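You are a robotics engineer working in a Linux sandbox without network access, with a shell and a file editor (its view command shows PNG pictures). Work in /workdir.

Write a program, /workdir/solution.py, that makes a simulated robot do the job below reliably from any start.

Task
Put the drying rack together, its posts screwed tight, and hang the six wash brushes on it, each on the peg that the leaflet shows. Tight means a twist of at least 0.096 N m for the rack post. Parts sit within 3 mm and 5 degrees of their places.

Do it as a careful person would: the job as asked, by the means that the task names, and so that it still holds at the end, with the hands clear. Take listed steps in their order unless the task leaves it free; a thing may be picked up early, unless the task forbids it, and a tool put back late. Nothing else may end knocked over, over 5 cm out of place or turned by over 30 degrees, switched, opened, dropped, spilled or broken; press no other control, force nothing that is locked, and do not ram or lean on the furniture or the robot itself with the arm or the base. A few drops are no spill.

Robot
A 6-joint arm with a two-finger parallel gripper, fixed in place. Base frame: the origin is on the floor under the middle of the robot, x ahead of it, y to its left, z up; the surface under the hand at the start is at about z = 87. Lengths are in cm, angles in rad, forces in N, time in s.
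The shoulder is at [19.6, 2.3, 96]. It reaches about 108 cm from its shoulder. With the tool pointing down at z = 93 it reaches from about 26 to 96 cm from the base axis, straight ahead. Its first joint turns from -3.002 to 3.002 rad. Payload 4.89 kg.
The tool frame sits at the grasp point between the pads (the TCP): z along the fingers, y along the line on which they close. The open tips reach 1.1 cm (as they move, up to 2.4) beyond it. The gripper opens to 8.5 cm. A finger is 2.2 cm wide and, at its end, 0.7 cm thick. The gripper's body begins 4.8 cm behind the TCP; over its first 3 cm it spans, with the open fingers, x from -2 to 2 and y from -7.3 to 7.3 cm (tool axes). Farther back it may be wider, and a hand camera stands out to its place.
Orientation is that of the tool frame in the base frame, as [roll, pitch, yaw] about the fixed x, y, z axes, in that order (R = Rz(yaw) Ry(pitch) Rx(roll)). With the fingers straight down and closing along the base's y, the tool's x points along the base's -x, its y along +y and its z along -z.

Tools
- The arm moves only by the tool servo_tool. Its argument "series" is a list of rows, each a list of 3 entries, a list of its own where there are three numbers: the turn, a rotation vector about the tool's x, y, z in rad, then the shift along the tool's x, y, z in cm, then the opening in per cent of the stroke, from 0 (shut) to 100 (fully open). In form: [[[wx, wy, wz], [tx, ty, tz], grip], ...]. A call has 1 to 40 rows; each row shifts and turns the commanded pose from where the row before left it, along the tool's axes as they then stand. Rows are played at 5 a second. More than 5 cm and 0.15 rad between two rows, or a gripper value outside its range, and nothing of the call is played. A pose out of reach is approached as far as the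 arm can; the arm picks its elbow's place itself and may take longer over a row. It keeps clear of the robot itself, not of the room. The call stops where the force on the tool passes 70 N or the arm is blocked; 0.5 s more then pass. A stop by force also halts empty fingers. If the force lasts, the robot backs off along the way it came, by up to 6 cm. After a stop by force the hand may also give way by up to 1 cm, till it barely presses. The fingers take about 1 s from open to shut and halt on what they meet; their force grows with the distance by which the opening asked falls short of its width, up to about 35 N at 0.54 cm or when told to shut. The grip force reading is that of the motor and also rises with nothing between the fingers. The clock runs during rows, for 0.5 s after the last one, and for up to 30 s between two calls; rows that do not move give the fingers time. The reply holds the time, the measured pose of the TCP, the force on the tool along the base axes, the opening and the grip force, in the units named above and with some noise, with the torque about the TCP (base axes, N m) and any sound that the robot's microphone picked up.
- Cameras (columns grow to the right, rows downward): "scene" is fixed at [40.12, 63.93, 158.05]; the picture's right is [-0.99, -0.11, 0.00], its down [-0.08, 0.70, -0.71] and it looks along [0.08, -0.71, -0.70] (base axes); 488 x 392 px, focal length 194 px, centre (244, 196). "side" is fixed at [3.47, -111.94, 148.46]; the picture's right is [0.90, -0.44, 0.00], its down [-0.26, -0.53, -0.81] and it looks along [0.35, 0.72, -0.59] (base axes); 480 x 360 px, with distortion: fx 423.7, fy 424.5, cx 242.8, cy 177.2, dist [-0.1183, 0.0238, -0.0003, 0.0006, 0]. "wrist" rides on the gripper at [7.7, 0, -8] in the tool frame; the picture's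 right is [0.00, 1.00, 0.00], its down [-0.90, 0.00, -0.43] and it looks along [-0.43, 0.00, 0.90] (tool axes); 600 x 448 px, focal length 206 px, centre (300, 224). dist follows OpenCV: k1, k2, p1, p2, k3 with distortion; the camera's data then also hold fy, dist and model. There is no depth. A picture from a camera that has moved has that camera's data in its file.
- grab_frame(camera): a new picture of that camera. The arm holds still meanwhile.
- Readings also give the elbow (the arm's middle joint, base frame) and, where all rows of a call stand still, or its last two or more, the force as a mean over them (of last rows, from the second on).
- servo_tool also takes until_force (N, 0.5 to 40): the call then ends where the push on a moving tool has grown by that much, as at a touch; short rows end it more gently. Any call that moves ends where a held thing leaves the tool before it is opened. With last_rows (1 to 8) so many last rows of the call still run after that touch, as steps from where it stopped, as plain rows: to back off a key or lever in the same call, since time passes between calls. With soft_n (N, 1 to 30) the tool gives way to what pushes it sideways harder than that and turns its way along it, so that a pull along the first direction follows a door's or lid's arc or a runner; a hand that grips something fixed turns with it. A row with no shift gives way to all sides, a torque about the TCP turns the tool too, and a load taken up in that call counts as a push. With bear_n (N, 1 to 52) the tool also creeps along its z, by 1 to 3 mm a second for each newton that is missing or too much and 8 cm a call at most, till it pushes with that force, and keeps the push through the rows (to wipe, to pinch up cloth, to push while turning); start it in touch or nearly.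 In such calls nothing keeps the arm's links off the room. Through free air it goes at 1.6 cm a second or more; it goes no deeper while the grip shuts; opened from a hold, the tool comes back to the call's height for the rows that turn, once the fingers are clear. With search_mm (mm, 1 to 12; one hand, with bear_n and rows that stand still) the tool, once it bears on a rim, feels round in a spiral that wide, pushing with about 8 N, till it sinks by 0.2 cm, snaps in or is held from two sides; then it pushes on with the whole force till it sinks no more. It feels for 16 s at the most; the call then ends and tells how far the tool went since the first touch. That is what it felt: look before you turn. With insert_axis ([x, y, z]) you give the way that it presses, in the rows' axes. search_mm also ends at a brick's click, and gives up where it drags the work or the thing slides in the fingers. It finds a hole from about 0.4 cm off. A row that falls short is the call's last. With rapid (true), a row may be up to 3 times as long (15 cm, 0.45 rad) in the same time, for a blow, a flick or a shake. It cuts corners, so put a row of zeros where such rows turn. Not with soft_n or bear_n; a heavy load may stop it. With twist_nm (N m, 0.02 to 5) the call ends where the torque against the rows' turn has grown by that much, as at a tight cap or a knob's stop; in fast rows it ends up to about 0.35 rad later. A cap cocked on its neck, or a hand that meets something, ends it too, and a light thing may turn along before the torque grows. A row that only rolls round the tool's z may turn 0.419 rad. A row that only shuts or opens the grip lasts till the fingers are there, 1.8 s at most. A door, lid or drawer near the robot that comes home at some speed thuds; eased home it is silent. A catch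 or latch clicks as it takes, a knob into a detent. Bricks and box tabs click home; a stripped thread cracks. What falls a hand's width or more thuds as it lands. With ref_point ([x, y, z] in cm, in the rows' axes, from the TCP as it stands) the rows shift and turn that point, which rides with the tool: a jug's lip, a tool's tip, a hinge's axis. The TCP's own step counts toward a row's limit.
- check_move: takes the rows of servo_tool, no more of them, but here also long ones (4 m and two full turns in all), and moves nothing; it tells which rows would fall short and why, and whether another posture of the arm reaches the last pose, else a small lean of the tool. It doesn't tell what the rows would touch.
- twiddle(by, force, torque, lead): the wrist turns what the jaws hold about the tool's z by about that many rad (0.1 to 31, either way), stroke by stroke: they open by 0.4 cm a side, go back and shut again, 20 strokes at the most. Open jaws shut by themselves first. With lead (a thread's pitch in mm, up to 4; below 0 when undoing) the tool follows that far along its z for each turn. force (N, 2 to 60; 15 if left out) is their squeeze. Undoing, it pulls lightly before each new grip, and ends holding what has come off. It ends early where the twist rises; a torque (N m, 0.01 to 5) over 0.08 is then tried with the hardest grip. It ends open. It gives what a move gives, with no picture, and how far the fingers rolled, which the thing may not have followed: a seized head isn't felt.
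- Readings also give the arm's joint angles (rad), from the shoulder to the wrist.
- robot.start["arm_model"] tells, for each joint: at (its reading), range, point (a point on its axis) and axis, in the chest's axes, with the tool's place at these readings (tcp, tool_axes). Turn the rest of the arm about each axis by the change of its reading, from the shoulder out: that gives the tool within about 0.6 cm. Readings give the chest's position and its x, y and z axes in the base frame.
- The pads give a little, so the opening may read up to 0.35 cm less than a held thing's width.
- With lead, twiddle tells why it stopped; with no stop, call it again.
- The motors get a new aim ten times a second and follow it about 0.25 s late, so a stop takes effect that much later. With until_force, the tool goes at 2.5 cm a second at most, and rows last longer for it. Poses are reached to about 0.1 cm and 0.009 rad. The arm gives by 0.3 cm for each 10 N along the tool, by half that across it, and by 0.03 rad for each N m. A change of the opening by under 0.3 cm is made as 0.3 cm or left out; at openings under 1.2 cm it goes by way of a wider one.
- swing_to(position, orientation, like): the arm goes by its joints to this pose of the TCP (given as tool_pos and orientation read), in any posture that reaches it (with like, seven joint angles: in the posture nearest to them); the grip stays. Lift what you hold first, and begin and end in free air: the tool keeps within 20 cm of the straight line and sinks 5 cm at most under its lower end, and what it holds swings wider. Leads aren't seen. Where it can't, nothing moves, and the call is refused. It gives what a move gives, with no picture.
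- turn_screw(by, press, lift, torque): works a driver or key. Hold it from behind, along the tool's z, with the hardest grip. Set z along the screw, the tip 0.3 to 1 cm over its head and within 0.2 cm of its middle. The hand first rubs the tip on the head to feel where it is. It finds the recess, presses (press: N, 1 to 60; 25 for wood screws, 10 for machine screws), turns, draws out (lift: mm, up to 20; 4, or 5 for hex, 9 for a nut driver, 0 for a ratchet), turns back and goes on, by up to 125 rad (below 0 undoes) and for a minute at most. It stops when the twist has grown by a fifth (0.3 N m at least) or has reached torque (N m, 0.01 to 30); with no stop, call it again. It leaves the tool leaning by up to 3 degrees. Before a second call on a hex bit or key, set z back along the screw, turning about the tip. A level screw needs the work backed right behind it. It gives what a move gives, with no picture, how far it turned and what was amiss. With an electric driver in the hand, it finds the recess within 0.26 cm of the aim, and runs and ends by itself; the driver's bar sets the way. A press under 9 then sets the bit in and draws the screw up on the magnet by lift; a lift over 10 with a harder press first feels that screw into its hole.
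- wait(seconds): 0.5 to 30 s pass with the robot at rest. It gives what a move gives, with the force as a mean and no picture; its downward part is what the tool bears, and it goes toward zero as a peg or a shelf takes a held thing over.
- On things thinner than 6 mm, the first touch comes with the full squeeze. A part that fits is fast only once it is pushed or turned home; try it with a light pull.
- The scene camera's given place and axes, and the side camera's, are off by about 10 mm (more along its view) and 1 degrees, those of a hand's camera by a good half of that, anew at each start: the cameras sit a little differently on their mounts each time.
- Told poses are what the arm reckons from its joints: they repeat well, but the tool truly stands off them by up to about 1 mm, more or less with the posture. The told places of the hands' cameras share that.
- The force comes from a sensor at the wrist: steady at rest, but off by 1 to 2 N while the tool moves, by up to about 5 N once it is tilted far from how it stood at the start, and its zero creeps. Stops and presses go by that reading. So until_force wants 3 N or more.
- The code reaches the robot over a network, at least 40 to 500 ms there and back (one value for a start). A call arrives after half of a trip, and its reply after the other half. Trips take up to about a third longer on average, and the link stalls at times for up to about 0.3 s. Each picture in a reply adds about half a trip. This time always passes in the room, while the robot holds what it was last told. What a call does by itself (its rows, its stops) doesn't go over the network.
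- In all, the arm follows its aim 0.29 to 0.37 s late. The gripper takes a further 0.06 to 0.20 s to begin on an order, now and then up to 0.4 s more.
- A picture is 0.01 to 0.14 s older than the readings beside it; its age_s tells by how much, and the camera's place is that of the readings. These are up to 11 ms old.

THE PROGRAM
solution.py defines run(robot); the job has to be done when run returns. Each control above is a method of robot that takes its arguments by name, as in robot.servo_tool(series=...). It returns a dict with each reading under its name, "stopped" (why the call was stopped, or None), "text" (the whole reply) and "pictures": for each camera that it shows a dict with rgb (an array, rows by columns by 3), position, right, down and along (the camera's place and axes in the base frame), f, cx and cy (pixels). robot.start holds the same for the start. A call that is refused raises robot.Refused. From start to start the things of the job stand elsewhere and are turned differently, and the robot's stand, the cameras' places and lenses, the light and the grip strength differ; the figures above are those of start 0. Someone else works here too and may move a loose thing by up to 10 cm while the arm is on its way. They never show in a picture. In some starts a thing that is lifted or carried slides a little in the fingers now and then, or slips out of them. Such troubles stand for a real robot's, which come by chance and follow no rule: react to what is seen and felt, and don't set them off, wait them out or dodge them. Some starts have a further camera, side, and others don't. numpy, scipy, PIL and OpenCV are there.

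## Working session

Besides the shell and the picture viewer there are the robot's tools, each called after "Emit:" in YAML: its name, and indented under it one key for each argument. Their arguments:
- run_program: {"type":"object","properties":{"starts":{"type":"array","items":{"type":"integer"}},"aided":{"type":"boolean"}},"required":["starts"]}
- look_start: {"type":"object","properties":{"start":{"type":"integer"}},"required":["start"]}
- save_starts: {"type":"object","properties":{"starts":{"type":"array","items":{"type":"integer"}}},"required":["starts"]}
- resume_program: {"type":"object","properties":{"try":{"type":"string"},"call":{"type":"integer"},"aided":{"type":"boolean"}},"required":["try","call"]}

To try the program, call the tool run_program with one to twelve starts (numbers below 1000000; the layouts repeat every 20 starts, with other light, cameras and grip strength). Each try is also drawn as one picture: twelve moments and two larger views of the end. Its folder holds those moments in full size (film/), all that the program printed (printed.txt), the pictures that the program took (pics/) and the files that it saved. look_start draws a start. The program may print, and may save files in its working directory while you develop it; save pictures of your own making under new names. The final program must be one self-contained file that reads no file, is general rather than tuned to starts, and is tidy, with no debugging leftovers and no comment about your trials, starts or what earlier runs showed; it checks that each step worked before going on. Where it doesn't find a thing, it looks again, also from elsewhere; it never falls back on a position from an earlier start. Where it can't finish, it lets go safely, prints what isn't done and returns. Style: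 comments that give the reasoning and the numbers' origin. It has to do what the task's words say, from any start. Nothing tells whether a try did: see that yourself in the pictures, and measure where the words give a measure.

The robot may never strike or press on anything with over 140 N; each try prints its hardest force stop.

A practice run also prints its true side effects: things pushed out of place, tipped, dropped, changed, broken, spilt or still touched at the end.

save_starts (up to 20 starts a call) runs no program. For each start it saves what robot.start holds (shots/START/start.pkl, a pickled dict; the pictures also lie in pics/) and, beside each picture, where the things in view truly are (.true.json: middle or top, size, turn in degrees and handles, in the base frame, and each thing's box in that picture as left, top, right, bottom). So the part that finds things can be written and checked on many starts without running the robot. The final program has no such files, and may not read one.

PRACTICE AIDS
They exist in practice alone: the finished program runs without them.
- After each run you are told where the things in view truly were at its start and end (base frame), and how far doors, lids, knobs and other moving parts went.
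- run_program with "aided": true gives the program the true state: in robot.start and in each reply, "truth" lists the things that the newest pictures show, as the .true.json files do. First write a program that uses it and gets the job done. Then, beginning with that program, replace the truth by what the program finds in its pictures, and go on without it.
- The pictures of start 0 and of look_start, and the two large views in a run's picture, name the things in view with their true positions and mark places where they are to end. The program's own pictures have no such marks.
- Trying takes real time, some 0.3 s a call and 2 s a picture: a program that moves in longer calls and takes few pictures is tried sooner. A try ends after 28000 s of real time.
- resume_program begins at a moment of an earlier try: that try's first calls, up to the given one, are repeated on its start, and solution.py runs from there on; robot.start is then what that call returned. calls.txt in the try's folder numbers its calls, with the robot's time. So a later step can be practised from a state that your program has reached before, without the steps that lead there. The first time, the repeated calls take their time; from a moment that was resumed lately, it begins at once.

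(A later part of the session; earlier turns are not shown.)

```bash
cd /workdir && wc -l src/*.py && cat src/g_job.py
```

```text
    86 src/a_geom.py
   179 src/b_arm.py
    84 src/c_search.py
   392 src/c_vision.py
   162 src/d_parts.py
   121 src/e_room.py
    35 src/exp_head.py
   373 src/f_bench.py
   476 src/g_job.py
    65 src/x_dev.py
    16 src/x_exp.py
    18 src/y1.py
    26 src/y2.py
    25 src/y3.py
    27 src/y4.py
    22 src/y5.py
    29 src/y6.py
    19 src/y7.py
    11 src/y8.py
  2166 total


# ---------------------------------------------------------------------------------------------
# Handling: taking a thing, bringing it to its seat, and letting go.
# ---------------------------------------------------------------------------------------------
class Handler(Bench):
    """A berth is a list of poses that a thing is to go through, the last being its seat."""

    def drawn_back(self, T, distance):
        """The pose drawn back along the fingers. Where the arm is too short for that, the hand leans."""
        back = T @ shift(z=-distance)
        for away in (0.0, 0.1, 0.2):
            leaning = pose(back[:3, 3]) @ self.outward(back[:3, 3], away) @ pose(turn=back[:3, :3])
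            q = self.arm.chain.joints(leaning)
            if q is not None and q[2] > 0.4:
                break
        return leaning

    def free_grips(self, thing, T, grips):
        """The grips that the hand can take on a thing at T; tight ones come last."""
        grips = [grip for grip in grips if (T @ grip.T)[2, 2] < -0.6]  # from above, within 53 degrees
        rooms = {width: self.room(thing, width=width, loaded=False) for width in {grip.opening for grip in grips}}
        gaps = [min(rooms[grip.opening].gap(T @ grip.T, self.drawn_back(T @ grip.T, grip.clear)), 0.4) for grip in grips]
        return [grips[k] for k in np.argsort(np.negative(gaps), kind="stable") if gaps[k] > 0.12]

    def berth_for(self, thing, grip, hold, berths, reserve=0.0):
        """The first of the berths at which the hand has room to bring the thing and to draw back."""
        room = self.room(thing, width=grip.opening, loaded=False)
        room.reserve = reserve
        for k, berth in enumerate(berths):
            hands = [T @ hold for T in berth]
            if room.gap(*hands, self.drawn_back(hands[-1], grip.clear)) > reserve:
                return k
        return None

    def serving(self, thing, grips, berths):
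        """The grips that serve at a berth; first those that leave play for a slide in the fingers."""
        return (grip for reserve in (0.1, 0.02) for grip in grips
                if self.berth_for(thing, grip, grip.T, berths, reserve) is not None)

    def take(self, thing, berths, grips=None):
        """Grip a thing, if possible in a way that serves at a berth, after a last close look."""
        name, free = thing.part.name, self.free_grips(thing, thing.T, grips or thing.part.grips)
        free.sort(key=thing.tried.count)
        for grip in itertools.chain(self.serving(thing, free, berths), free):
            if abs(self.arm.width - grip.opening) > 0.25:
                self.arm.fingers(grip.opening)
            way = self.way_to(self.drawn_back(thing.T @ grip.T, grip.clear))
            if way:
                break
        else:
            thing.lost = True
            raise Trouble("the fingers can't get at the %s" % name)
        self.arm.go(*way)
        found = self.measure(thing, thing.T, [self.snap()], IN_PLANE)
        if not found.good:
            thing.lost = True
            raise Trouble("the %s is not where it was" % name)
        self.settle(thing, found.T)
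        at = thing.T @ grip.T
        if self.room(thing, width=grip.opening).gap(at) < 0.05:
            raise Trouble("the %s lies too close to something for this grip" % name)
        thing.tried.append(grip)
        thing.lost, thing.tight = True, False  # until it is in the hand: a failed grip may shift it
        self.arm.go(self.drawn_back(at, grip.clear - 1.0), stride=1.0)
        if self.arm.feel(at, 6.0, stride=0.5) and apart(self.arm.T, at) > 0.3:
            raise Trouble("the fingers met something %.1f cm before the %s" % (apart(self.arm.T, at), name))
        self.shut_hand(thing, grip)

    def shut_hand(self, thing, grip):
        width = self.arm.fingers(grip.shut)
        if abs(width - grip.width) > 0.35:
            self.arm.fingers(grip.opening)
            raise Trouble("the fingers shut to %.1f cm on the %s" % (width, thing.part.name))
        self.held, self.grip, self.hold = thing, grip, inv(thing.T) @ self.arm.T
        thing.lost, thing.seat = False, None

    def lift(self, height):
        self.arm.go(raised(self.arm.aim, height), stride=0.7)

    def open_hand(self):
        self.held.T, self.held.lost, self.held = self.arm.T @ inv(self.hold), True, None
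        self.arm.fingers(self.grip.opening)

    def let_go(self):
        self.open_hand()
        self.arm.go(self.drawn_back(self.arm.aim, self.grip.clear), stride=1.0)

    def regard_held(self, view):
        """See how the thing sits in the fingers: it can slide along the pads and turn between them."""
        doubts = [(0.15, 0.06, 0.05, 0.006, 0.015, 0.01)]
        doubts += [(far, 0.1, far, 0.015, 0.2 * far, 0.02) for far in (0.5, 1.2, 2.5)]
        found = self.follow(self.held, view.hand @ inv(self.hold), [view], doubts, self.hold @ shift(z=1.5))
        if found.score < 0.4:
            name = self.held.part.name
            self.set_down()
            raise Trouble("the %s can't be made out in the fingers" % name)
        self.held.T, self.hold = found.T, inv(found.T) @ view.hand

    def regard_host(self, host, views):
        """See where the base or the rail is now. True if it is seen."""
        base, rail = self.base, self.rail
        if host is base:
            found = self.follow(base, base.T, views, [(far, 0, 0, 0.08 * far) for far in (0.08, 0.3, 1.0)])
            if found.good:
                self.settle(base, found.T)
            return found.good
        # The whole rack tells where its rail is, even if the fingers hide that. The rail itself
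        # tells how far the brushes have tipped it over the front of the posts' shoulders.
        rack, edge = self.measure(base, base.T, views, (0.2, 0.2, 0.1, 0.004, 0.004, 0.01), RAIL_SEAT), shift(y=-0.9)
        found = self.measure(rail, rack.T @ rail.seat, views, (0.03, 0.03, 0.02, 0.02, 0.001, 0.002), edge)
        if rack.good or found.good:
            tipped = np.clip(step_between(rack.T @ RAIL_SEAT, found.T)[3], 0, 0.05)
            rail.T, rail.seat = found.T, RAIL_SEAT @ edge @ spin(X, tipped) @ inv(edge)
        return rack.good or found.good

    def bring(self, thing, host, seats, stand_offs, lift, low_over=None):
        """Bring a thing to the last stand-off before one of its seats on the host, and return that
        seat. At each stand-off one view shows both the thing and the host, so that the errors of
        the camera and of the arm cancel."""
        def berths():
            return [[host.T @ shift(*offset) @ seat for offset in [*stand_offs, (0, 0, 0)]] for seat in seats]

        if not self.held:
            self.take(thing, berths())
            self.lift(lift)
        k = self.berth_for(thing, self.grip, self.hold, berths())
        if k is None:
            self.set_down(lambda T: any(self.serving(thing, self.free_grips(thing, T, thing.part.grips), berths())))
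            raise Trouble("the %s has to be taken another way" % thing.part.name)
        if low_over is not None and (self.arm.T @ inv(self.hold))[2, 3] < self.table + 6:
            # Carry it low over the table, and raise it only in front of the rack.
            via = self.base.T @ low_over @ self.hold
            if self.room().gap(via) > 0.5 and self.way_to(via):
                self.travel(via)
        last = len(stand_offs) - 1
        for stage in [*range(last + 1), last, last]:
            self.travel(berths()[k][stage] @ self.hold)
            view = self.snap()
            self.regard_held(view)
            if not self.regard_host(host, [view]):
                self.base.lost = True
                raise Trouble("the %s is not where it was" % host.part.name)
            error = step_between(berths()[k][stage], thing.T)
            if stage == last and norm(error[:3]) < 0.25 and norm(error[3:]) < 0.03:
                break
        self.arm.go(berths()[k][last] @ self.hold, stride=0.5)
        # The arm's least turn, 0.009 rad, moves a post's foot by 0.13 cm: make up for it by a shift.
        for _ in range(2):
            error = np.array(stand_offs[last]) - self.offset(host, seats[k])
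            if norm(error) > 0.07:
                self.arm.go(pose(host.T[:3, :3] @ error) @ self.arm.aim)
        return seats[k]

    def offset(self, host, seat):
        """Where the held thing is, from its seat, in the host's axes."""
        return (inv(host.T) @ self.arm.T @ inv(self.hold))[:3, 3] - seat[:3, 3]

    def lower(self, seat, enough):
        """Lower the held thing onto its seat on the base, by feel. If it stops higher than `enough`
        it bears on a rim: then rub it round in small circles till it drops in, or take it up again."""
        start, high = self.arm.aim, self.offset(self.base, seat)[2]
        bottom = raised(start, -high - 0.5)
        for radius in (0.0, 0.2, 0.35):  # friction takes 0.1 cm off each
            if radius:
                pressed = raised(start, self.arm.T[2, 3] - start[2, 3] - 0.17)  # the arm gives this much at 5 N
                self.arm.play([shift(x, y) @ pressed for x, y in circle(0, 0, radius)[::2]] + [pressed])
            self.arm.feel(bottom, 9.0, stride=0.2)
            high = self.offset(self.base, seat)[2]
            if high < enough:
                return
        self.arm.go(start, stride=0.5)
        raise Trouble("the %s stopped %.1f cm over its seat" % (self.held.part.name, high))

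    def set_down(self, serves=lambda T: True):
        """Lay the held thing on a free patch of table, if possible in a pose that serves."""
        part, room = self.held.part, self.room()
        poses = [self.desk @ level(x, y, 0, yaw + np.pi / 2) @ pose(-apply(rest, part.middle) * (1, 1, 0)) @ rest
                 for rest in (*part.rests, np.eye(4)) for y in (-13, -17, -10, -20)
                 for x in (0, -5, 5, -10, 10) for yaw in ROUND]
        hands = [raised(T, 0.7) @ self.hold for T in poses]  # the tips may touch first
        roomy = [T for T, hand in zip(poses, hands) if room.gap(hand, raised(hand, 3), hand @ shift(z=-5)) > 1.2]
        for T in itertools.chain(filter(serves, roomy), roomy):
            way = self.way_to(raised(T, 3) @ self.hold)
            if way:
                self.arm.go(*way)
                self.arm.feel(raised(T, -1.0) @ self.hold, 4.0)
                return self.let_go()
        raise Trouble("there is no room to lay the %s down" % part.name)

    def recover(self):
        """After trouble: note if the held thing is gone, and bring empty fingers clear."""
        self.arm.aim = self.arm.T.copy()
        if self.held and (self.arm.emptied or self.arm.width < self.grip.width - 0.35):
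            self.open_hand()
        room, back = self.room(), self.drawn_back(self.arm.aim, 5.0)
        if not self.held and room.gap(self.arm.aim) < 1.0 and room.gaps(back)[0] is not None:
            self.arm.play(self.arm.route([back], stride=1.0))

    def empty_hand(self):
        """Put down what the hand still holds: on a free patch, or else on whatever lies below it."""
        try:
            if self.held:
                self.set_down()
        except Trouble:
            self.recover()
            if self.held:
                self.arm.feel(raised(self.arm.aim, self.table - self.arm.aim[2, 3]), 4.0, stride=0.5)
                self.let_go()


# ---------------------------------------------------------------------------------------------
# The job.
# ---------------------------------------------------------------------------------------------
TWIST = 0.15  # N m: half as much again as is asked, since the wrist's reading is off by up to 0.03
CARRY = 2.6  # cm: the base just passes over the loose parts, and can't tip or fall far


class Job(Handler):
    def know(self, thing):
        """Make sure of the base's place, and of this thing's."""
        for one in (self.base, thing):
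            if one.lost:
                self.find(one)

    def seated(self, thing, place, slack):
        """Whether a thing, where it was last seen, is in this place; if so, that is noted."""
        if thing.seat is None and thing is not self.held and not thing.lost:
            if thing.part.astray(thing.T, place) < slack:
                thing.seat = inv(self.base.T) @ place
        return thing.seat is not None

    def confirm(self, thing, host, seat, views, slack, doubt=IN_PLANE):
        """Check in these views that a thing that was just let go is on its seat on the host."""
        self.regard_host(host, views)
        found = self.measure(thing, host.T @ seat, views, doubt)
        if found.good:
            self.settle(thing, found.T)
        if not self.seated(thing, host.T @ seat, slack):
            thing.lost = True
            raise Trouble("the %s is not seen in its place" % thing.part.name)

    # The base.

    def shortfall(self, T):
        """By how much the farther stud of a base at T is out of reach for a hand that points down
        and brings the post."""
        chain = self.arm.chain
        far = max(norm(apply(T, (*stud, 0))[:2] - chain.foot[:2]) for stud in STUDS)
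        return far - chain.radius(self.table + STUD_TOP + 1.0 + POST.grips[0].T[2, 3])

    def workable(self, T):
        """Whether, with the base at T, the hand would get at the dishes and the rail, and then,
        with the rack built, at the brushes."""
        def grips(thing):
            return self.free_grips(thing, thing.T, thing.part.grips)

        places = [thing.T for thing in self.things]
        self.settle(self.base, T)
        fine = all(thing.seat is not None or thing.lost or len(grips(thing)) > 3 for thing in (*self.dishes, self.rail))
        for thing, seat in zip((*self.dishes, *self.posts, self.rail), (*DISH_SEATS, *POST_SEATS, RAIL_SEAT)):
            thing.T = T @ seat
        fine = fine and all(brush.lost or any(self.serving(brush, grips(brush), [[self.rail.T @ seat]]))
                            for brush, seat in zip(self.brushes, BRUSH_SEATS))
        for thing, place in zip(self.things, places):
            thing.T = place
        return fine

    def best_stand(self, sliding):
        """The nearest place for the base where it faces the front, leaves room for the fingers
        round the other things, and has its studs in reach. If it is to slide, the way must be free."""
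        now, room = inv(self.desk) @ self.base.T, self.room(self.base, loaded=False)

        def gap(T):
            return room.distances(frame_points(BASE.blocks(self.desk @ T)[:1]))[3:].min()

        def cost(T):
            return (apart(T, now) + 10 * abs(np.sin(heading(T) - heading(now)))
                    + 20 * max(self.shortfall(self.desk @ T) + 0.6, 0) + 6 * max(2.2 - gap(T), 0))

        # The leaflet may stand askew by a quarter: the more to a side, the more to the front.
        stands = [level(x, y, 0, yaw) for x in np.arange(-10, 11.0) for y in np.arange(-14, 0.1, 0.5)
                  for yaw in np.arange(-3, 4) * 0.1 if y <= -0.25 * abs(x) - 12.2 * abs(yaw) - 0.4]
        least = min(0.7, gap(now)) - 0.1
        for T in sorted(stands, key=cost):
            between = [now @ nudge(step_between(now, T) * s) for s in np.linspace(0, 1, 8)[1:-1]] if sliding else []
            if gap(T) > 0.7 and all(gap(step) > least for step in between) and self.workable(self.desk @ T):
                return self.desk @ T
        return self.desk

    def turn_base(self):
        """The brushes can't be hung from the leaflet's side, so the recesses must face the front."""
        base = self.base
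        self.know(base)
        if not self.held and base.T[2, 3] < self.table + 0.35 and base.T[:3, 1] @ self.desk[:3, 1] > 0.94:
            return
        goal = self.best_stand(False)
        if not self.held:
            self.take(base, [[raised(goal, CARRY), goal]])
        # It is turned in front of its place, clear of the leaflet, the way round that the wrist
        # allows. It can tip in the fingers, so it is looked at, and levelled, stage by stage.
        start, (x, y, _) = self.on_table(self.arm.T @ inv(self.hold)), apply(self.desk, (0, -7.5, 0))
        yaws = [heading(T @ inv(self.hold)) for T in self.arm.way(start @ self.hold, goal @ self.hold, swing=1.1)]
        for T in [start, *(level(x, y, self.table, yaw) for yaw in [heading(start), *yaws]), goal]:
            for _ in range(2):
                self.arm.go(raised(T, CARRY) @ self.hold, stride=1.0, swing=0.08)
                self.regard_held(self.snap())
                if lean(base.T) < 0.04:
                    break
        self.arm.go(raised(goal, CARRY) @ self.hold, stride=1.0)
        self.arm.feel(raised(goal, -0.6) @ self.hold, 12.0)  # the base weighs 10 N
        self.leave_base()

    def draw_base(self):
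        """Slide the base, with its dishes, nearer if a stud is out of reach."""
        base = self.base
        for _ in range(3):
            if self.held:
                self.leave_base()
            self.know(base)
            if self.shortfall(base.T) < 0.5 or any(post.tight for post in self.posts):
                return
            goal = self.best_stand(True)
            if self.shortfall(goal) > self.shortfall(base.T) - 0.5:
                return
            self.take(base, [[goal]], FILLED_BASE_GRIPS)
            self.arm.feel(goal @ self.hold, 30.0, stride=0.5)
            self.leave_base()

    def leave_base(self):
        base = self.base
        self.let_go()
        self.settle(base, self.on_table(base.T))
        if not self.regard_host(base, self.look(base.middle, 20, (0, 0.8, -0.8))):
            base.lost = True
            raise Trouble("the base is not where it was put")

    # The parts, in the leaflet's order.

    def put_dish(self, k):
        dish, seat = self.dishes[k], DISH_SEATS[k]
        self.know(dish)
        if self.seated(dish, self.base.T @ seat, 0.3):
            return
        seats = sorted((seat, seat @ spin(Z, np.pi)), key=lambda T: -(self.base.T @ T)[:3, 0] @ dish.T[:3, 0])
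        # Over its recess the dish hides that recess's ends, so the first look is from in front of it.
        self.lower(self.bring(dish, self.base, seats, [(0, -4.5, 2.0), (0, 0, 1.6)], 2.0), 0.3)
        self.let_go()
        self.confirm(dish, self.base, seat, [self.snap()], 0.3)

    def put_post(self, k):
        post, seat = self.posts[k], POST_SEATS[k]
        self.know(post)
        if post.tight and self.seated(post, self.base.T @ seat, 0.3):
            return
        # Before it is screwed, the post rests 0.45 cm over its seat; on top of the stud, 1.25 cm.
        if self.held or POST.astray(post.T, self.base.T @ raised(seat, 0.3)) > 1.2:
            seats = [seat @ spin(Z, turn - np.pi / 2) for turn in ROUND]
            self.lower(self.bring(post, self.base, seats, [(0, 0, 2.2)], 3.0), 0.85)
            if lean(self.arm.T @ DOWN) > 0.04:
                self.let_go()
                raise Trouble("the post stands on its stud, and has to be taken from above")
        else:
            self.take(post, [], POST.grips[:len(ROUND)])
        self.screw(post, self.base.T @ seat)
        views = self.look(apply(post.T, (0, 0, 10)), 24, (0.5, -0.5, 0, 1.0, -1.0), -0.6)
        self.confirm(post, self.base, seat, views, 0.3, (0.4, 0, 0, 0))

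    def screw(self, post, stud):
        """Centre the hand over the stud, and turn the post that it holds there until it is tight."""
        post.T, post.lost, self.held = stud, True, None
        self.arm.fingers(2.8)
        self.arm.go(level(*stud[:2, 3], self.arm.aim[2, 3], heading(self.arm.aim)) @ DOWN, stride=0.5)
        for _ in range(2):  # the thread has four turns of 1 mm, and a call rolls three
            self.arm.adopt(self.robot.twiddle(by=31, force=25, torque=TWIST, lead=1.0))
            post.tight = "torque asked" in self.arm.stopped
            if post.tight:
                break
        self.arm.fingers(3.6)
        self.arm.go(self.drawn_back(self.arm.aim, stud[2, 3] + POST_TOP + 3.8 - self.arm.aim[2, 3]), stride=1.0)
        if not post.tight:
            raise Trouble("the post does not come tight")

    def put_rail(self):
        rail, seat = self.rail, RAIL_SEAT
        self.know(rail)
        if self.seated(rail, self.base.T @ seat, 0.3):
            return
        self.bring(rail, self.base, [seat], [(0, -4.0, 2.8), (0, 0, 2.8)], 2.0, shift(0, -11, 2.5))
        self.lower(seat, 0.3)
        self.let_go()
        self.confirm(rail, self.base, seat, [self.snap()], 0.3)

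    def hang_brush(self, k):
        brush, rail, seat = self.brushes[k], self.rail, BRUSH_SEATS[k]
        hung = raised(seat, -EYE_PLAY)
        self.know(brush)
        if self.seated(brush, rail.T @ hung, 0.7):
            return
        self.bring(brush, rail, [seat], [(0, -3.6, 0), (0, -2.5, 0)], 2.0, level(PEGS[k] / 2, -7.0, 3.0, np.pi / 2))
        start = self.arm.aim
        self.arm.feel(pose(-self.offset(rail, seat)[1] * rail.T[:3, 1]) @ start, 3.0, stride=0.2)
        if self.offset(rail, seat)[1] < -0.3:
            self.arm.go(start, stride=0.5)
            raise Trouble("the %s met the peg's knob" % brush.part.name)
        self.arm.go(raised(self.arm.aim, 0.07 - EYE_PLAY), stride=0.1)
        here = self.arm.aim
        beyond = self.leave_brush(brush, hung)
        if abs(beyond) > 0.2:  # take it again, and move it most of that way: the measure has its error, too
            there = pose(-0.8 * beyond * rail.T[:3, 1]) @ here
            self.arm.go(here, stride=0.7)
            self.shut_hand(brush, self.grip)
            self.arm.go(raised(here, 0.25), raised(there, 0.25), raised(there, 0.07), stride=0.1)
            self.leave_brush(brush, hung)

    def leave_brush(self, brush, seat):
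        """Let go, and return how far beyond its seat the brush's handle is. Once the peg has
        fixed its height, one view tells that to 0.1 cm."""
        self.let_go()
        self.confirm(brush, self.rail, seat, [self.snap()], 0.7, (0.4, 0.05, 0.04, 0.1))
        return apply(inv(self.rail.T) @ brush.T, (-3, 0, 0))[1] - seat[1, 3]

    def inspect(self):
        """Look the rack over from two sides, with the hand well clear of it. What is not seen in
        its place is to be done again."""
        target = apply(self.base.T, (0, 0, 11))
        front = self.from_front(target)
        views = sum((self.look(target, 27, front + side * np.array([1, 0.5, 1.6, 0]), -0.6) for side in (0.45, -0.45)), [])
        self.regard_host(self.base, views)
        for thing in self.things:
            if thing.seat is not None:
                found = self.measure(thing, thing.T, views, (0.3, 0.2, 0.03, 0.03))
                if found.count > 60 and (found.score < 0.45 or thing.part.astray(found.T, thing.T) > 0.8):
                    thing.seat, thing.lost = None, True

    def attempt(self, name, step, *details):
        """Try a step until it works. Each try begins with what is known by then."""
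        for count in range(10):
            try:
                if count:
                    self.recover()
                if count % 4 == 3 and self.held not in (None, self.base):
                    self.set_down()  # to take it afresh, in another way
                step(*details)
                return True
            except (Trouble, self.robot.Refused, np.linalg.LinAlgError) as trouble:
                print("%s: %s" % (name, trouble))
                if isinstance(trouble, Missing):
                    break
        return False

    def assemble(self):
        """Go through the leaflet's steps. Only a brush can be left out without harm to the rest."""
        frame = [("turn the base", self.turn_base), ("left dish", self.put_dish, 0), ("right dish", self.put_dish, 1),
                 ("draw the base near", self.draw_base), ("right post", self.put_post, 1),
                 ("left post", self.put_post, 0), ("rail", self.put_rail)]
        for step in frame + [(part.name, self.hang_brush, k) for k, part in enumerate(BRUSHES)]:
            if not self.attempt(*step):
                self.attempt("let go", self.empty_hand)
                if step in frame:
                    return

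    def work(self):
        parts = [*self.dishes, *self.posts, self.rail, *self.brushes]
        if self.attempt("find the desk", self.find_desk) and self.attempt("survey", self.survey):
            for _ in range(3):
                self.assemble()
                self.attempt("inspect", self.inspect)
                if all(thing.seat is not None for thing in parts):
                    break
        missing = [thing.part.name for thing in parts if thing.seat is None]
        print("Not in place: %s." % ", ".join(missing) if missing else "The rack is built, and the brushes hang on it.")


def run(robot):
    Job(robot).work()
```

```bash
cd /workdir && cat src/f_bench.py
```

```text
# ---------------------------------------------------------------------------------------------
# The bench: what is known to be where, how to get about, and how to look for things.
# ---------------------------------------------------------------------------------------------
# A doubt of a pose is four numbers: sideways and up in cm, tilt and turn in rad. One view tells
# little about depth, so a thing whose height is known is fitted in its plane only.
IN_PLANE = (0.4, 0.0, 0.0, 0.04)
TABLE = 87.0  # the height that the task gives; a touch finds it exactly


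def raised(T, height):
    return shift(z=height) @ T


class Thing:
    def __init__(self, part):
        self.part = part
        self.T = None  # where it was last seen
        self.lost = True  # it isn't known to be there now
        self.seat = None  # its pose in the base's axes, once it is seen in its place
        self.tight = False  # of a post: the twist was felt
        self.tried = []  # the grips that it has been taken by

    @property
    def middle(self):
        return apply(self.T, self.part.middle)


class Bench:
    def __init__(self, robot):
        self.robot, self.arm = robot, Arm(robot)
        self.lens = None
        self.base, self.rail, self.holder = Thing(BASE), Thing(RAIL), Thing(HOLDER)
        self.dishes, self.posts = [Thing(DISH), Thing(DISH)], [Thing(POST), Thing(POST)]
        self.brushes = [Thing(part) for part in BRUSHES]
        self.things = [self.base, *self.posts, self.holder, *self.dishes, self.rail, *self.brushes]
        self.held = self.grip = self.hold = None  # the thing in the hand, and the tool in its axes
        # The desk's axes are those of the base as first found, with y toward the leaflet. Until
        # then the whole table counts as filled to the leaflet's height, 26.5 cm.
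        self.desk = shift(z=TABLE)
        self.fixtures = [block((-200, -200, -50), (200, 200, 27.5), self.desk)]
        self.rest_bars = {}

    @property
    def table(self):
        return self.desk[2, 3]

    def on_table(self, T):
        return level(*T[:2, 3], self.table, heading(T))

    def inward(self, place):
        """The heading from a place to the arm's foot: the camera's easiest side."""
        return bearing(self.arm.chain.foot[:2] - place[:2])

    def outward(self, place, angle):
        """The turn that leans the fingers at a place away from the foot, and so brings the wrist nearer."""
        return spin(apply(spin(Z, self.inward(place)), Y), angle)

    def from_front(self, place):
        """The side, counted from the inward one, that is the desk's front."""
        return wrap(heading(self.desk) - np.pi / 2 - self.inward(place))

    # Getting about.

    def blocks(self, *without):
        return [one for thing in self.things if thing.T is not None and thing not in without
                for one in thing.part.blocks(thing.T)]

    def room(self, *without, width=None, loaded=True):
        """The room without some things; leaving out the base leaves out what sits on it."""
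        if self.base in without:
            without += tuple(thing for thing in self.things if thing.seat is not None)
        load = frame_points(self.held.part.blocks(inv(self.hold))) if self.held and loaded else None
        blocks = self.fixtures + sum(self.rest_bars.values(), []) + self.blocks(self.held, *without)
        return Room(self.arm, blocks, load, width)

    def way_to(self, goal):
        foot = self.arm.chain.foot
        middle = bearing(goal[:3, 3] + self.arm.aim[:3, 3] - 2 * foot)
        stations = [apply(self.desk, (0, -12, 0))[:2], foot[:2] + 50 * np.array([np.cos(middle), np.sin(middle)])]
        return self.room().path(self.arm.aim, goal, self.table + np.array([6, 8, 11, 15, 20, 25, 31]), stations)

    def travel(self, goal, **pace):
        way = self.way_to(goal)
        if way is None:
            raise Trouble("no clear way leads to %s" % np.round(goal[:3, 3]))
        self.arm.go(*way, **pace)

    # Looking.

    def snap(self):
        picture = self.robot.grab_frame(camera="wrist")["pictures"]["wrist"]
        if self.lens is None:
            self.lens = Lens(inv(self.arm.T) @ told_camera(picture))
        # The picture's axes are given more finely than the tool's angles.
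        hand = pose(self.arm.T[:3, 3], (told_camera(picture) @ inv(self.lens.told))[:3, :3])
        if self.held:
            self.held.T = hand @ inv(self.hold)
        return View(picture, hand, self.arm.width, self.lens)

    def view_from(self, goal):
        """A view from this pose, or from as near to it as an empty hand gets. None if no way leads there."""
        way = self.way_to(goal)
        if way is None:
            return None
        try:
            self.arm.go(*way)
        except Trouble:
            if self.held:
                raise
        return self.snap()

    def look(self, target, distance, sides, tilt=0.0, most=1):
        """Views of a place from the first `most` of these sides that the arm can get to. The
        sides count from the inward one; where the arm is too short, the hand leans outward."""
        views, inward = [], self.inward(target)
        for side in sides:
            room = self.room()
            turns = (self.outward(target, away) @ hand_turn(inward + side, tilt) for away in (0.0, 0.2, 0.4, 0.6))
            poses = (gaze(self.lens.mount, target, turn, distance) for turn in turns)
            taken = (self.view_from(T) for T in poses if room.gap(T, raised(T, -2)) > 2.0)
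            views += itertools.islice(filter(None, taken), 1)
            if len(views) == most:
                break
        return views

    def measure(self, thing, T, views, doubt, pivot=None):
        """Fit a thing near T. The doubt holds about its middle, or, as six numbers, in the axes
        of a given pivot. The posts and the rail, once seated, count as part of the base."""
        part = thing.part
        if pivot is None:
            pivot, doubt = pose(part.middle, T[:3, :3].T), np.array(doubt)[[0, 0, 1, 2, 2, 3]]
        places = {other: other.T for other in self.things if not other.lost or other is self.base}
        places.update({other: T @ other.seat for other in self.things if thing is self.base and other.seat is not None})
        places[thing] = T
        joined = [other for other in (*self.posts, self.rail) if thing is self.base and other.seat is not None]
        pairs = []
        for piece in [thing] + joined:
            edges = Edges(moved(inv(T @ pivot) @ places[piece], piece.part.edges.table))
            screens = sum((other.part.blocks(place) for other, place in places.items() if other is not piece), [])
            pairs += [(edges, view.behind(screens)) for view in views]
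        found = fit(pairs, T @ pivot, doubt)
        found.T = found.T @ inv(pivot)
        paint = apply(found.T, part.paint)
        agree = [one for _, view in pairs[:len(views)]
                 for one in part.likeness(tone(view.colours(paint)) - view.wood)[view.shows(paint)]]
        found.likeness = np.sum(agree) / max(len(agree), 4)
        return found

    def follow(self, thing, T, views, doubts, pivot=None):
        """Fit a thing under ever wider doubts. It counts as having moved farther only if that
        fits clearly better: the fits of a thing that stood still differ by up to 0.07, or a few points."""
        best = None
        for doubt in doubts:
            found = self.measure(thing, T, views, doubt, pivot)
            if best is None or (found.score > best.score + 0.08 and found.hits > best.hits + 6):
                best = found
        return best

    def settle(self, thing, T):
        """Note where a thing is. What sits on the base goes with it, and a brush that lies at
        the rest's height tells where the rest's bars are."""
        thing.T, thing.lost = T, False
        for other in self.things:
            if thing is self.base and other.seat is not None:
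                other.T = T @ other.seat
        if thing in self.brushes and lean(T) < 0.03 and abs(T[2, 3] - self.table - ON_REST) < 0.15:
            self.rest_bars.setdefault(thing, [block(low, high, T) for low, high in REST_BARS])

    def plausible(self, thing, T):
        """On the desk, not one of the leaflet's drawings, and not in the place of its twin."""
        middle = apply(T, thing.part.middle)
        x, y, _ = apply(inv(self.desk), middle)
        twins = [other for other in self.things if other.part is thing.part and other is not thing and not other.lost]
        return (-55 < x < 35 and -35 < y < (5.5 if abs(x) < 18 else 28)
                and all(norm((twin.middle - middle)[:2]) > 1.7 for twin in twins))

    def spot(self, thing, views, centre, half, rests, doubt=IN_PLANE):
        """The fits that a search of these views leads to, best first. A rest of None is upright."""
        fits = []
        for rest in rests:
            if rest is None:
                places = search_standing(0.99, self.table + 4, self.table + 16, views, centre, half)
                guesses = [shift(x, y, self.table + HOLDER_TOP) for x, y in places]
            else:
                guesses = search_lying(thing.part, raised(rest, self.table), views, centre, half)
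            guesses = [T for T in guesses if self.plausible(thing, T)][:6]
            fits += [self.measure(thing, T, views, doubt) for T in guesses]
        return sorted((found for found in fits if self.plausible(thing, found.T)), key=lambda found: -found.merit)

    # Finding the desk, and the camera's true place.

    def sight_base(self, view, centre, half):
        """The base as one view shows it, while the camera's place is still in doubt."""
        guesses = search_lying(BASE, shift(z=self.table), [view], centre, half)[:4]
        fits = []
        for T in guesses + [self.base.T] * (not self.base.lost):
            T = self.measure(self.base, T, [view], (1.2, 2.0, 0.015, 0.03)).T
            fits.append(self.measure(self.base, T, [view], (0.1, 0.1, 0.1, 0.01, 0.01, 0.01), np.eye(4)))
        return max([found for found in fits if found.count > 200], key=lambda found: found.merit, default=Fit(None))

    def sweep(self, direction):
        """A view outward from 50 cm off the foot, high over whatever stands on the table."""
        place = self.arm.chain.foot * (1, 1, 0) + (50 * np.cos(direction), 50 * np.sin(direction), self.table + 31)
        return self.view_from(pose(place) @ hand_turn(direction + np.pi, -0.35))

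    def find_desk(self):
        foot = self.arm.chain.foot
        swing = PAST_MAST - self.arm.reply["joint angles"][0]
        if swing > 0:  # with its elbow caught behind the mast, the arm can't rise
            self.arm.go(pose(foot) @ spin(Z, swing) @ pose(-foot) @ self.arm.T)
        first = bearing(self.arm.T[:3, 3] - foot)
        self.base.lost = True
        for swing in (0.0, 0.5, -0.5, 1.0, -1.0, 1.5, -1.5, 2.0, -2.0):
            view = self.sweep(first + swing)
            if view is None:
                continue
            eye, along = view.camera[:3, 3], view.camera[:3, 2]
            found = self.sight_base(view, eye + along * (self.table - eye[2]) / along[2], 45)
            if found.merit > 0.45:
                view = self.sweep(bearing(found.T[:3, 3] - foot)) or view
                found = self.sight_base(view, found.T[:3, 3], 20)
            if found.merit > 0.55:
                break
        else:
            raise Trouble("the rack's base is nowhere to be seen")
        # Bare table shows in front of the base, and the leaflet behind it.
        T = self.on_table(found.T)
        patch = box(np.linspace(-12, 12, 25), np.linspace(-20, -7, 14), (0,))

        def woodiness(desk):
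            places = apply(desk, patch)
            hue = (tone(view.colours(places)) - view.wood)[view.shows(places), 1:]
            return np.sum(norm(hue, axis=1) < 0.07) / max(len(hue), 20)

        self.set_desk(max((T, T @ spin(Z, np.pi)), key=woodiness))
        self.settle(self.base, T)
        self.calibrate_camera()

    def set_desk(self, desk):
        """Box in the table, the wall and the leaflet, which leans back at 53 degrees from just
        behind the base. Until the survey, all to the left of the base counts as high as a post."""
        self.desk = desk
        self.fixtures = [block((-200, -32, -50), (200, 40, 0), desk), block((-200, 28, 0), (200, 60, 100), desk),
                         block((-27, 0, -20), (27, 36, 0), desk @ shift(y=6) @ spin(X, np.radians(53))),
                         block((-55, -14, 0), (-16, 30, 20.5), desk)]

    def calibrate_camera(self):
        """Sight the base from several sides, tilts and distances; from afar first, as the
        camera's error may put the base 3 cm from where it seems to be."""
        base, views = self.base, []
        for distance, tilt, sides, most in ((32, 0.0, (0, 1.6, -1.6, 0.9, -0.9), 3), (28, 0.45, (0.3, -0.8, 1.2), 1),
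                                            (18, 0.0, (-1.2, 1.2, 0, 2.0, -2.0), 2), (18, 0.45, (0.8, -0.5, 0), 1),
                                            (20, -0.25, (0, 0.8, -0.8), 1)):
            new = self.look(base.middle - 3 * self.desk[:3, 1], distance, sides, tilt, most)
            sightings = [(view, self.sight_base(view, base.middle, 16)) for view in new]
            sightings = self.sight_again(views, 0.4) + [pair for pair in sightings if pair[1].merit > 0.55]
            views = [view for view, _ in sightings]
            if len(sightings) >= 2:
                last = sightings[-1][1].T
                self.settle(base, calibrate(self.lens, level(*last[:2, 3], base.T[2, 3], heading(last)), sightings)[0])
                self.desk = raised(self.desk, base.T[2, 3] - self.table)
        self.lens.doubt_px = 4
        sightings = self.sight_again(views, 0.2)
        T, agreeing = calibrate(self.lens, base.T, sightings) if len(sightings) >= 5 else (None, 0)
        if agreeing < 5:
            self.lens, self.desk = Lens(self.lens.told), raised(self.desk, TABLE - self.table)
            raise Trouble("only %d views of the base agree" % agreeing)
        self.settle(base, T)
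        self.set_desk(T if T[:3, 1] @ self.desk[:3, 1] > 0 else T @ spin(Z, np.pi))
        # The views leave the height in doubt by 0.2 cm, and with it the camera's own; a touch doesn't.
        self.settle(base, calibrate(self.lens, raised(T, self.touch_base()), sightings, 0.01)[0])
        self.set_desk(base.T if base.T[:3, 1] @ self.desk[:3, 1] > 0 else base.T @ spin(Z, np.pi))

    def sight_again(self, views, doubt):
        fits = [fit([(BASE.edges, view)], self.base.T, np.repeat([doubt, doubt / 40], 3)) for view in views]
        return [(view, found) for view, found in zip(views, fits) if found.merit > 0.55]

    def touch_base(self):
        """How much higher than it looks a light touch finds the base's top, between the studs."""
        tips = tip_reach(self.arm.fingers(1.4))
        place = apply(self.base.T, (0, STUDS[0][1], BASE_TOP + tips))
        room, poses = self.room(), (pose(place) @ hand_turn(self.inward(place) + side) for side in ROUND)
        at = next((T for T in poses if room.gap(raised(T, 1.5), raised(T, 4)) > 1.0), None)
        if at is None:
            return 0.0
        self.travel(raised(at, 1.5))
        touched = self.arm.feel(raised(at, -0.8), 4.0, stride=0.15)
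        higher = self.arm.T[2, 3] - at[2, 3]
        self.arm.go(raised(at, 4))
        if not touched or higher > 0.7:
            raise Trouble("the base's top is not felt where it is seen")
        return higher

    # Finding the things.

    def overview(self, side=0.0):
        """Views of the desk's middle and of its left, from 40 cm and from the front."""
        views = []
        for place, swing in (((-2, -10, 0), 0.0), ((-26, -8, 0), 0.0), ((-18, -6, 0), -1.0)):
            target = apply(self.desk, place)
            front = self.from_front(target) + swing + side
            views += self.look(target, 40, (front, front + 0.5, front - 0.5, 0.0))
        return views

    def review(self, views, centre, half):
        """Check the loose things that these views show, and search them for those that are missing."""
        loose = [thing for thing in self.things if thing.seat is None and thing not in (self.base, self.held)]
        for thing in loose:
            if not thing.lost:
                found = self.measure(thing, thing.T, views, IN_PLANE)
                thing.lost = found.count > 100 and not found.good
        for thing in loose:
            if thing.lost:
                rest = None if thing in self.posts else shift(z=ON_REST) if thing in self.brushes else np.eye(4)
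                fits = self.spot(thing, views, centre, half, [rest])
                if fits and fits[0].merit > 0.52:
                    self.settle(thing, fits[0].T)

    def survey(self):
        self.review(self.overview(), apply(self.desk, (-12, -8, 0)), 36)
        for post in self.posts:
            if post.lost:
                self.find(post)
        # Behind the posts, 6 cm or more from them, stands a jar that is 18 cm high.
        behind = max(apply(inv(self.desk), post.middle)[1] for post in self.posts) + 5.0
        self.fixtures[-1] = block((-55, behind, 0), (-22, 30, 18.2), self.desk)
        for twins in (self.dishes, self.posts):
            twins.sort(key=lambda thing: np.inf if thing.lost else thing.middle @ self.desk[:3, 0])

    def find(self, thing):
        """Look for a thing that may not be where it was: first round there, then all over the desk."""
        part = thing.part
        rests = [raised(rest, z) for rest in part.rests for z in (0.0, 1.3)] + [None] * (part is POST)
        for attempt in range(4):
            if attempt % 2 == 0 and thing.T is not None:
                centre, half = np.r_[thing.middle[:2], self.table], 22
                views = self.look(centre, 34, np.array([0.8, -0.8, 0, 0.4, -0.4]) + 0.3 * attempt, -0.1, 2)
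            else:
                centre, half = apply(self.desk, (-10, -5, 0)), 42
                views = self.overview(0.35 * (attempt - 1))
            if not views:
                continue
            fits = []
            if thing.T is not None:
                fits = [self.follow(thing, thing.T, views, [(far, far, 0.1 * far, 0.1 * far) for far in (0.5, 1.2)])]
            if not fits or fits[0].merit < 0.58:
                fits += self.spot(thing, views, centre, half, rests, (0.6, 0.8, 0.1, 0.05))
            for guess in sorted((found for found in fits if found.merit > 0.3), key=lambda found: -found.merit)[:2]:
                thing.T = guess.T
                tilt = -0.25 if thing.middle[2] < self.table + 5 else -0.5
                close = self.look(thing.middle, 22, (0.8, -0.8, 0, 1.6, -1.6), tilt, 2) or views
                found = self.measure(thing, guess.T, views + close, (0.5, 0.8, 0.2, 0.05))
                found = self.measure(thing, found.T, close, (0.2, 0.2, 0.05, 0.02))
                if found.merit > 0.5:
                    self.settle(thing, self.levelled(thing, found, close).T)
                    return self.review(views, centre, half)
        raise Missing("the %s is nowhere to be seen" % part.name)

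    def levelled(self, thing, found, views):
        """The same fit with the thing lying flat or standing upright, unless that fits worse."""
        if thing is self.base and found.T[2, 3] < self.table + 0.35:  # on a dish it would be 0.65 higher
            return Fit(self.on_table(found.T))
        middle = pose(apply(found.T, thing.part.middle))
        for rest in [np.eye(4), *thing.part.rests]:
            up = found.T[:3, :3] @ rest[2, :3]
            if up[2] > 0.97:
                T = middle @ spin(unit(np.cross(up, Z)), np.arccos(min(up[2], 1))) @ inv(middle) @ found.T
                flat = self.measure(thing, T, views, (0.15, 0.15, 0.0, 0.02))
                if flat.merit > found.merit - 0.03:
                    return flat
        return found
```

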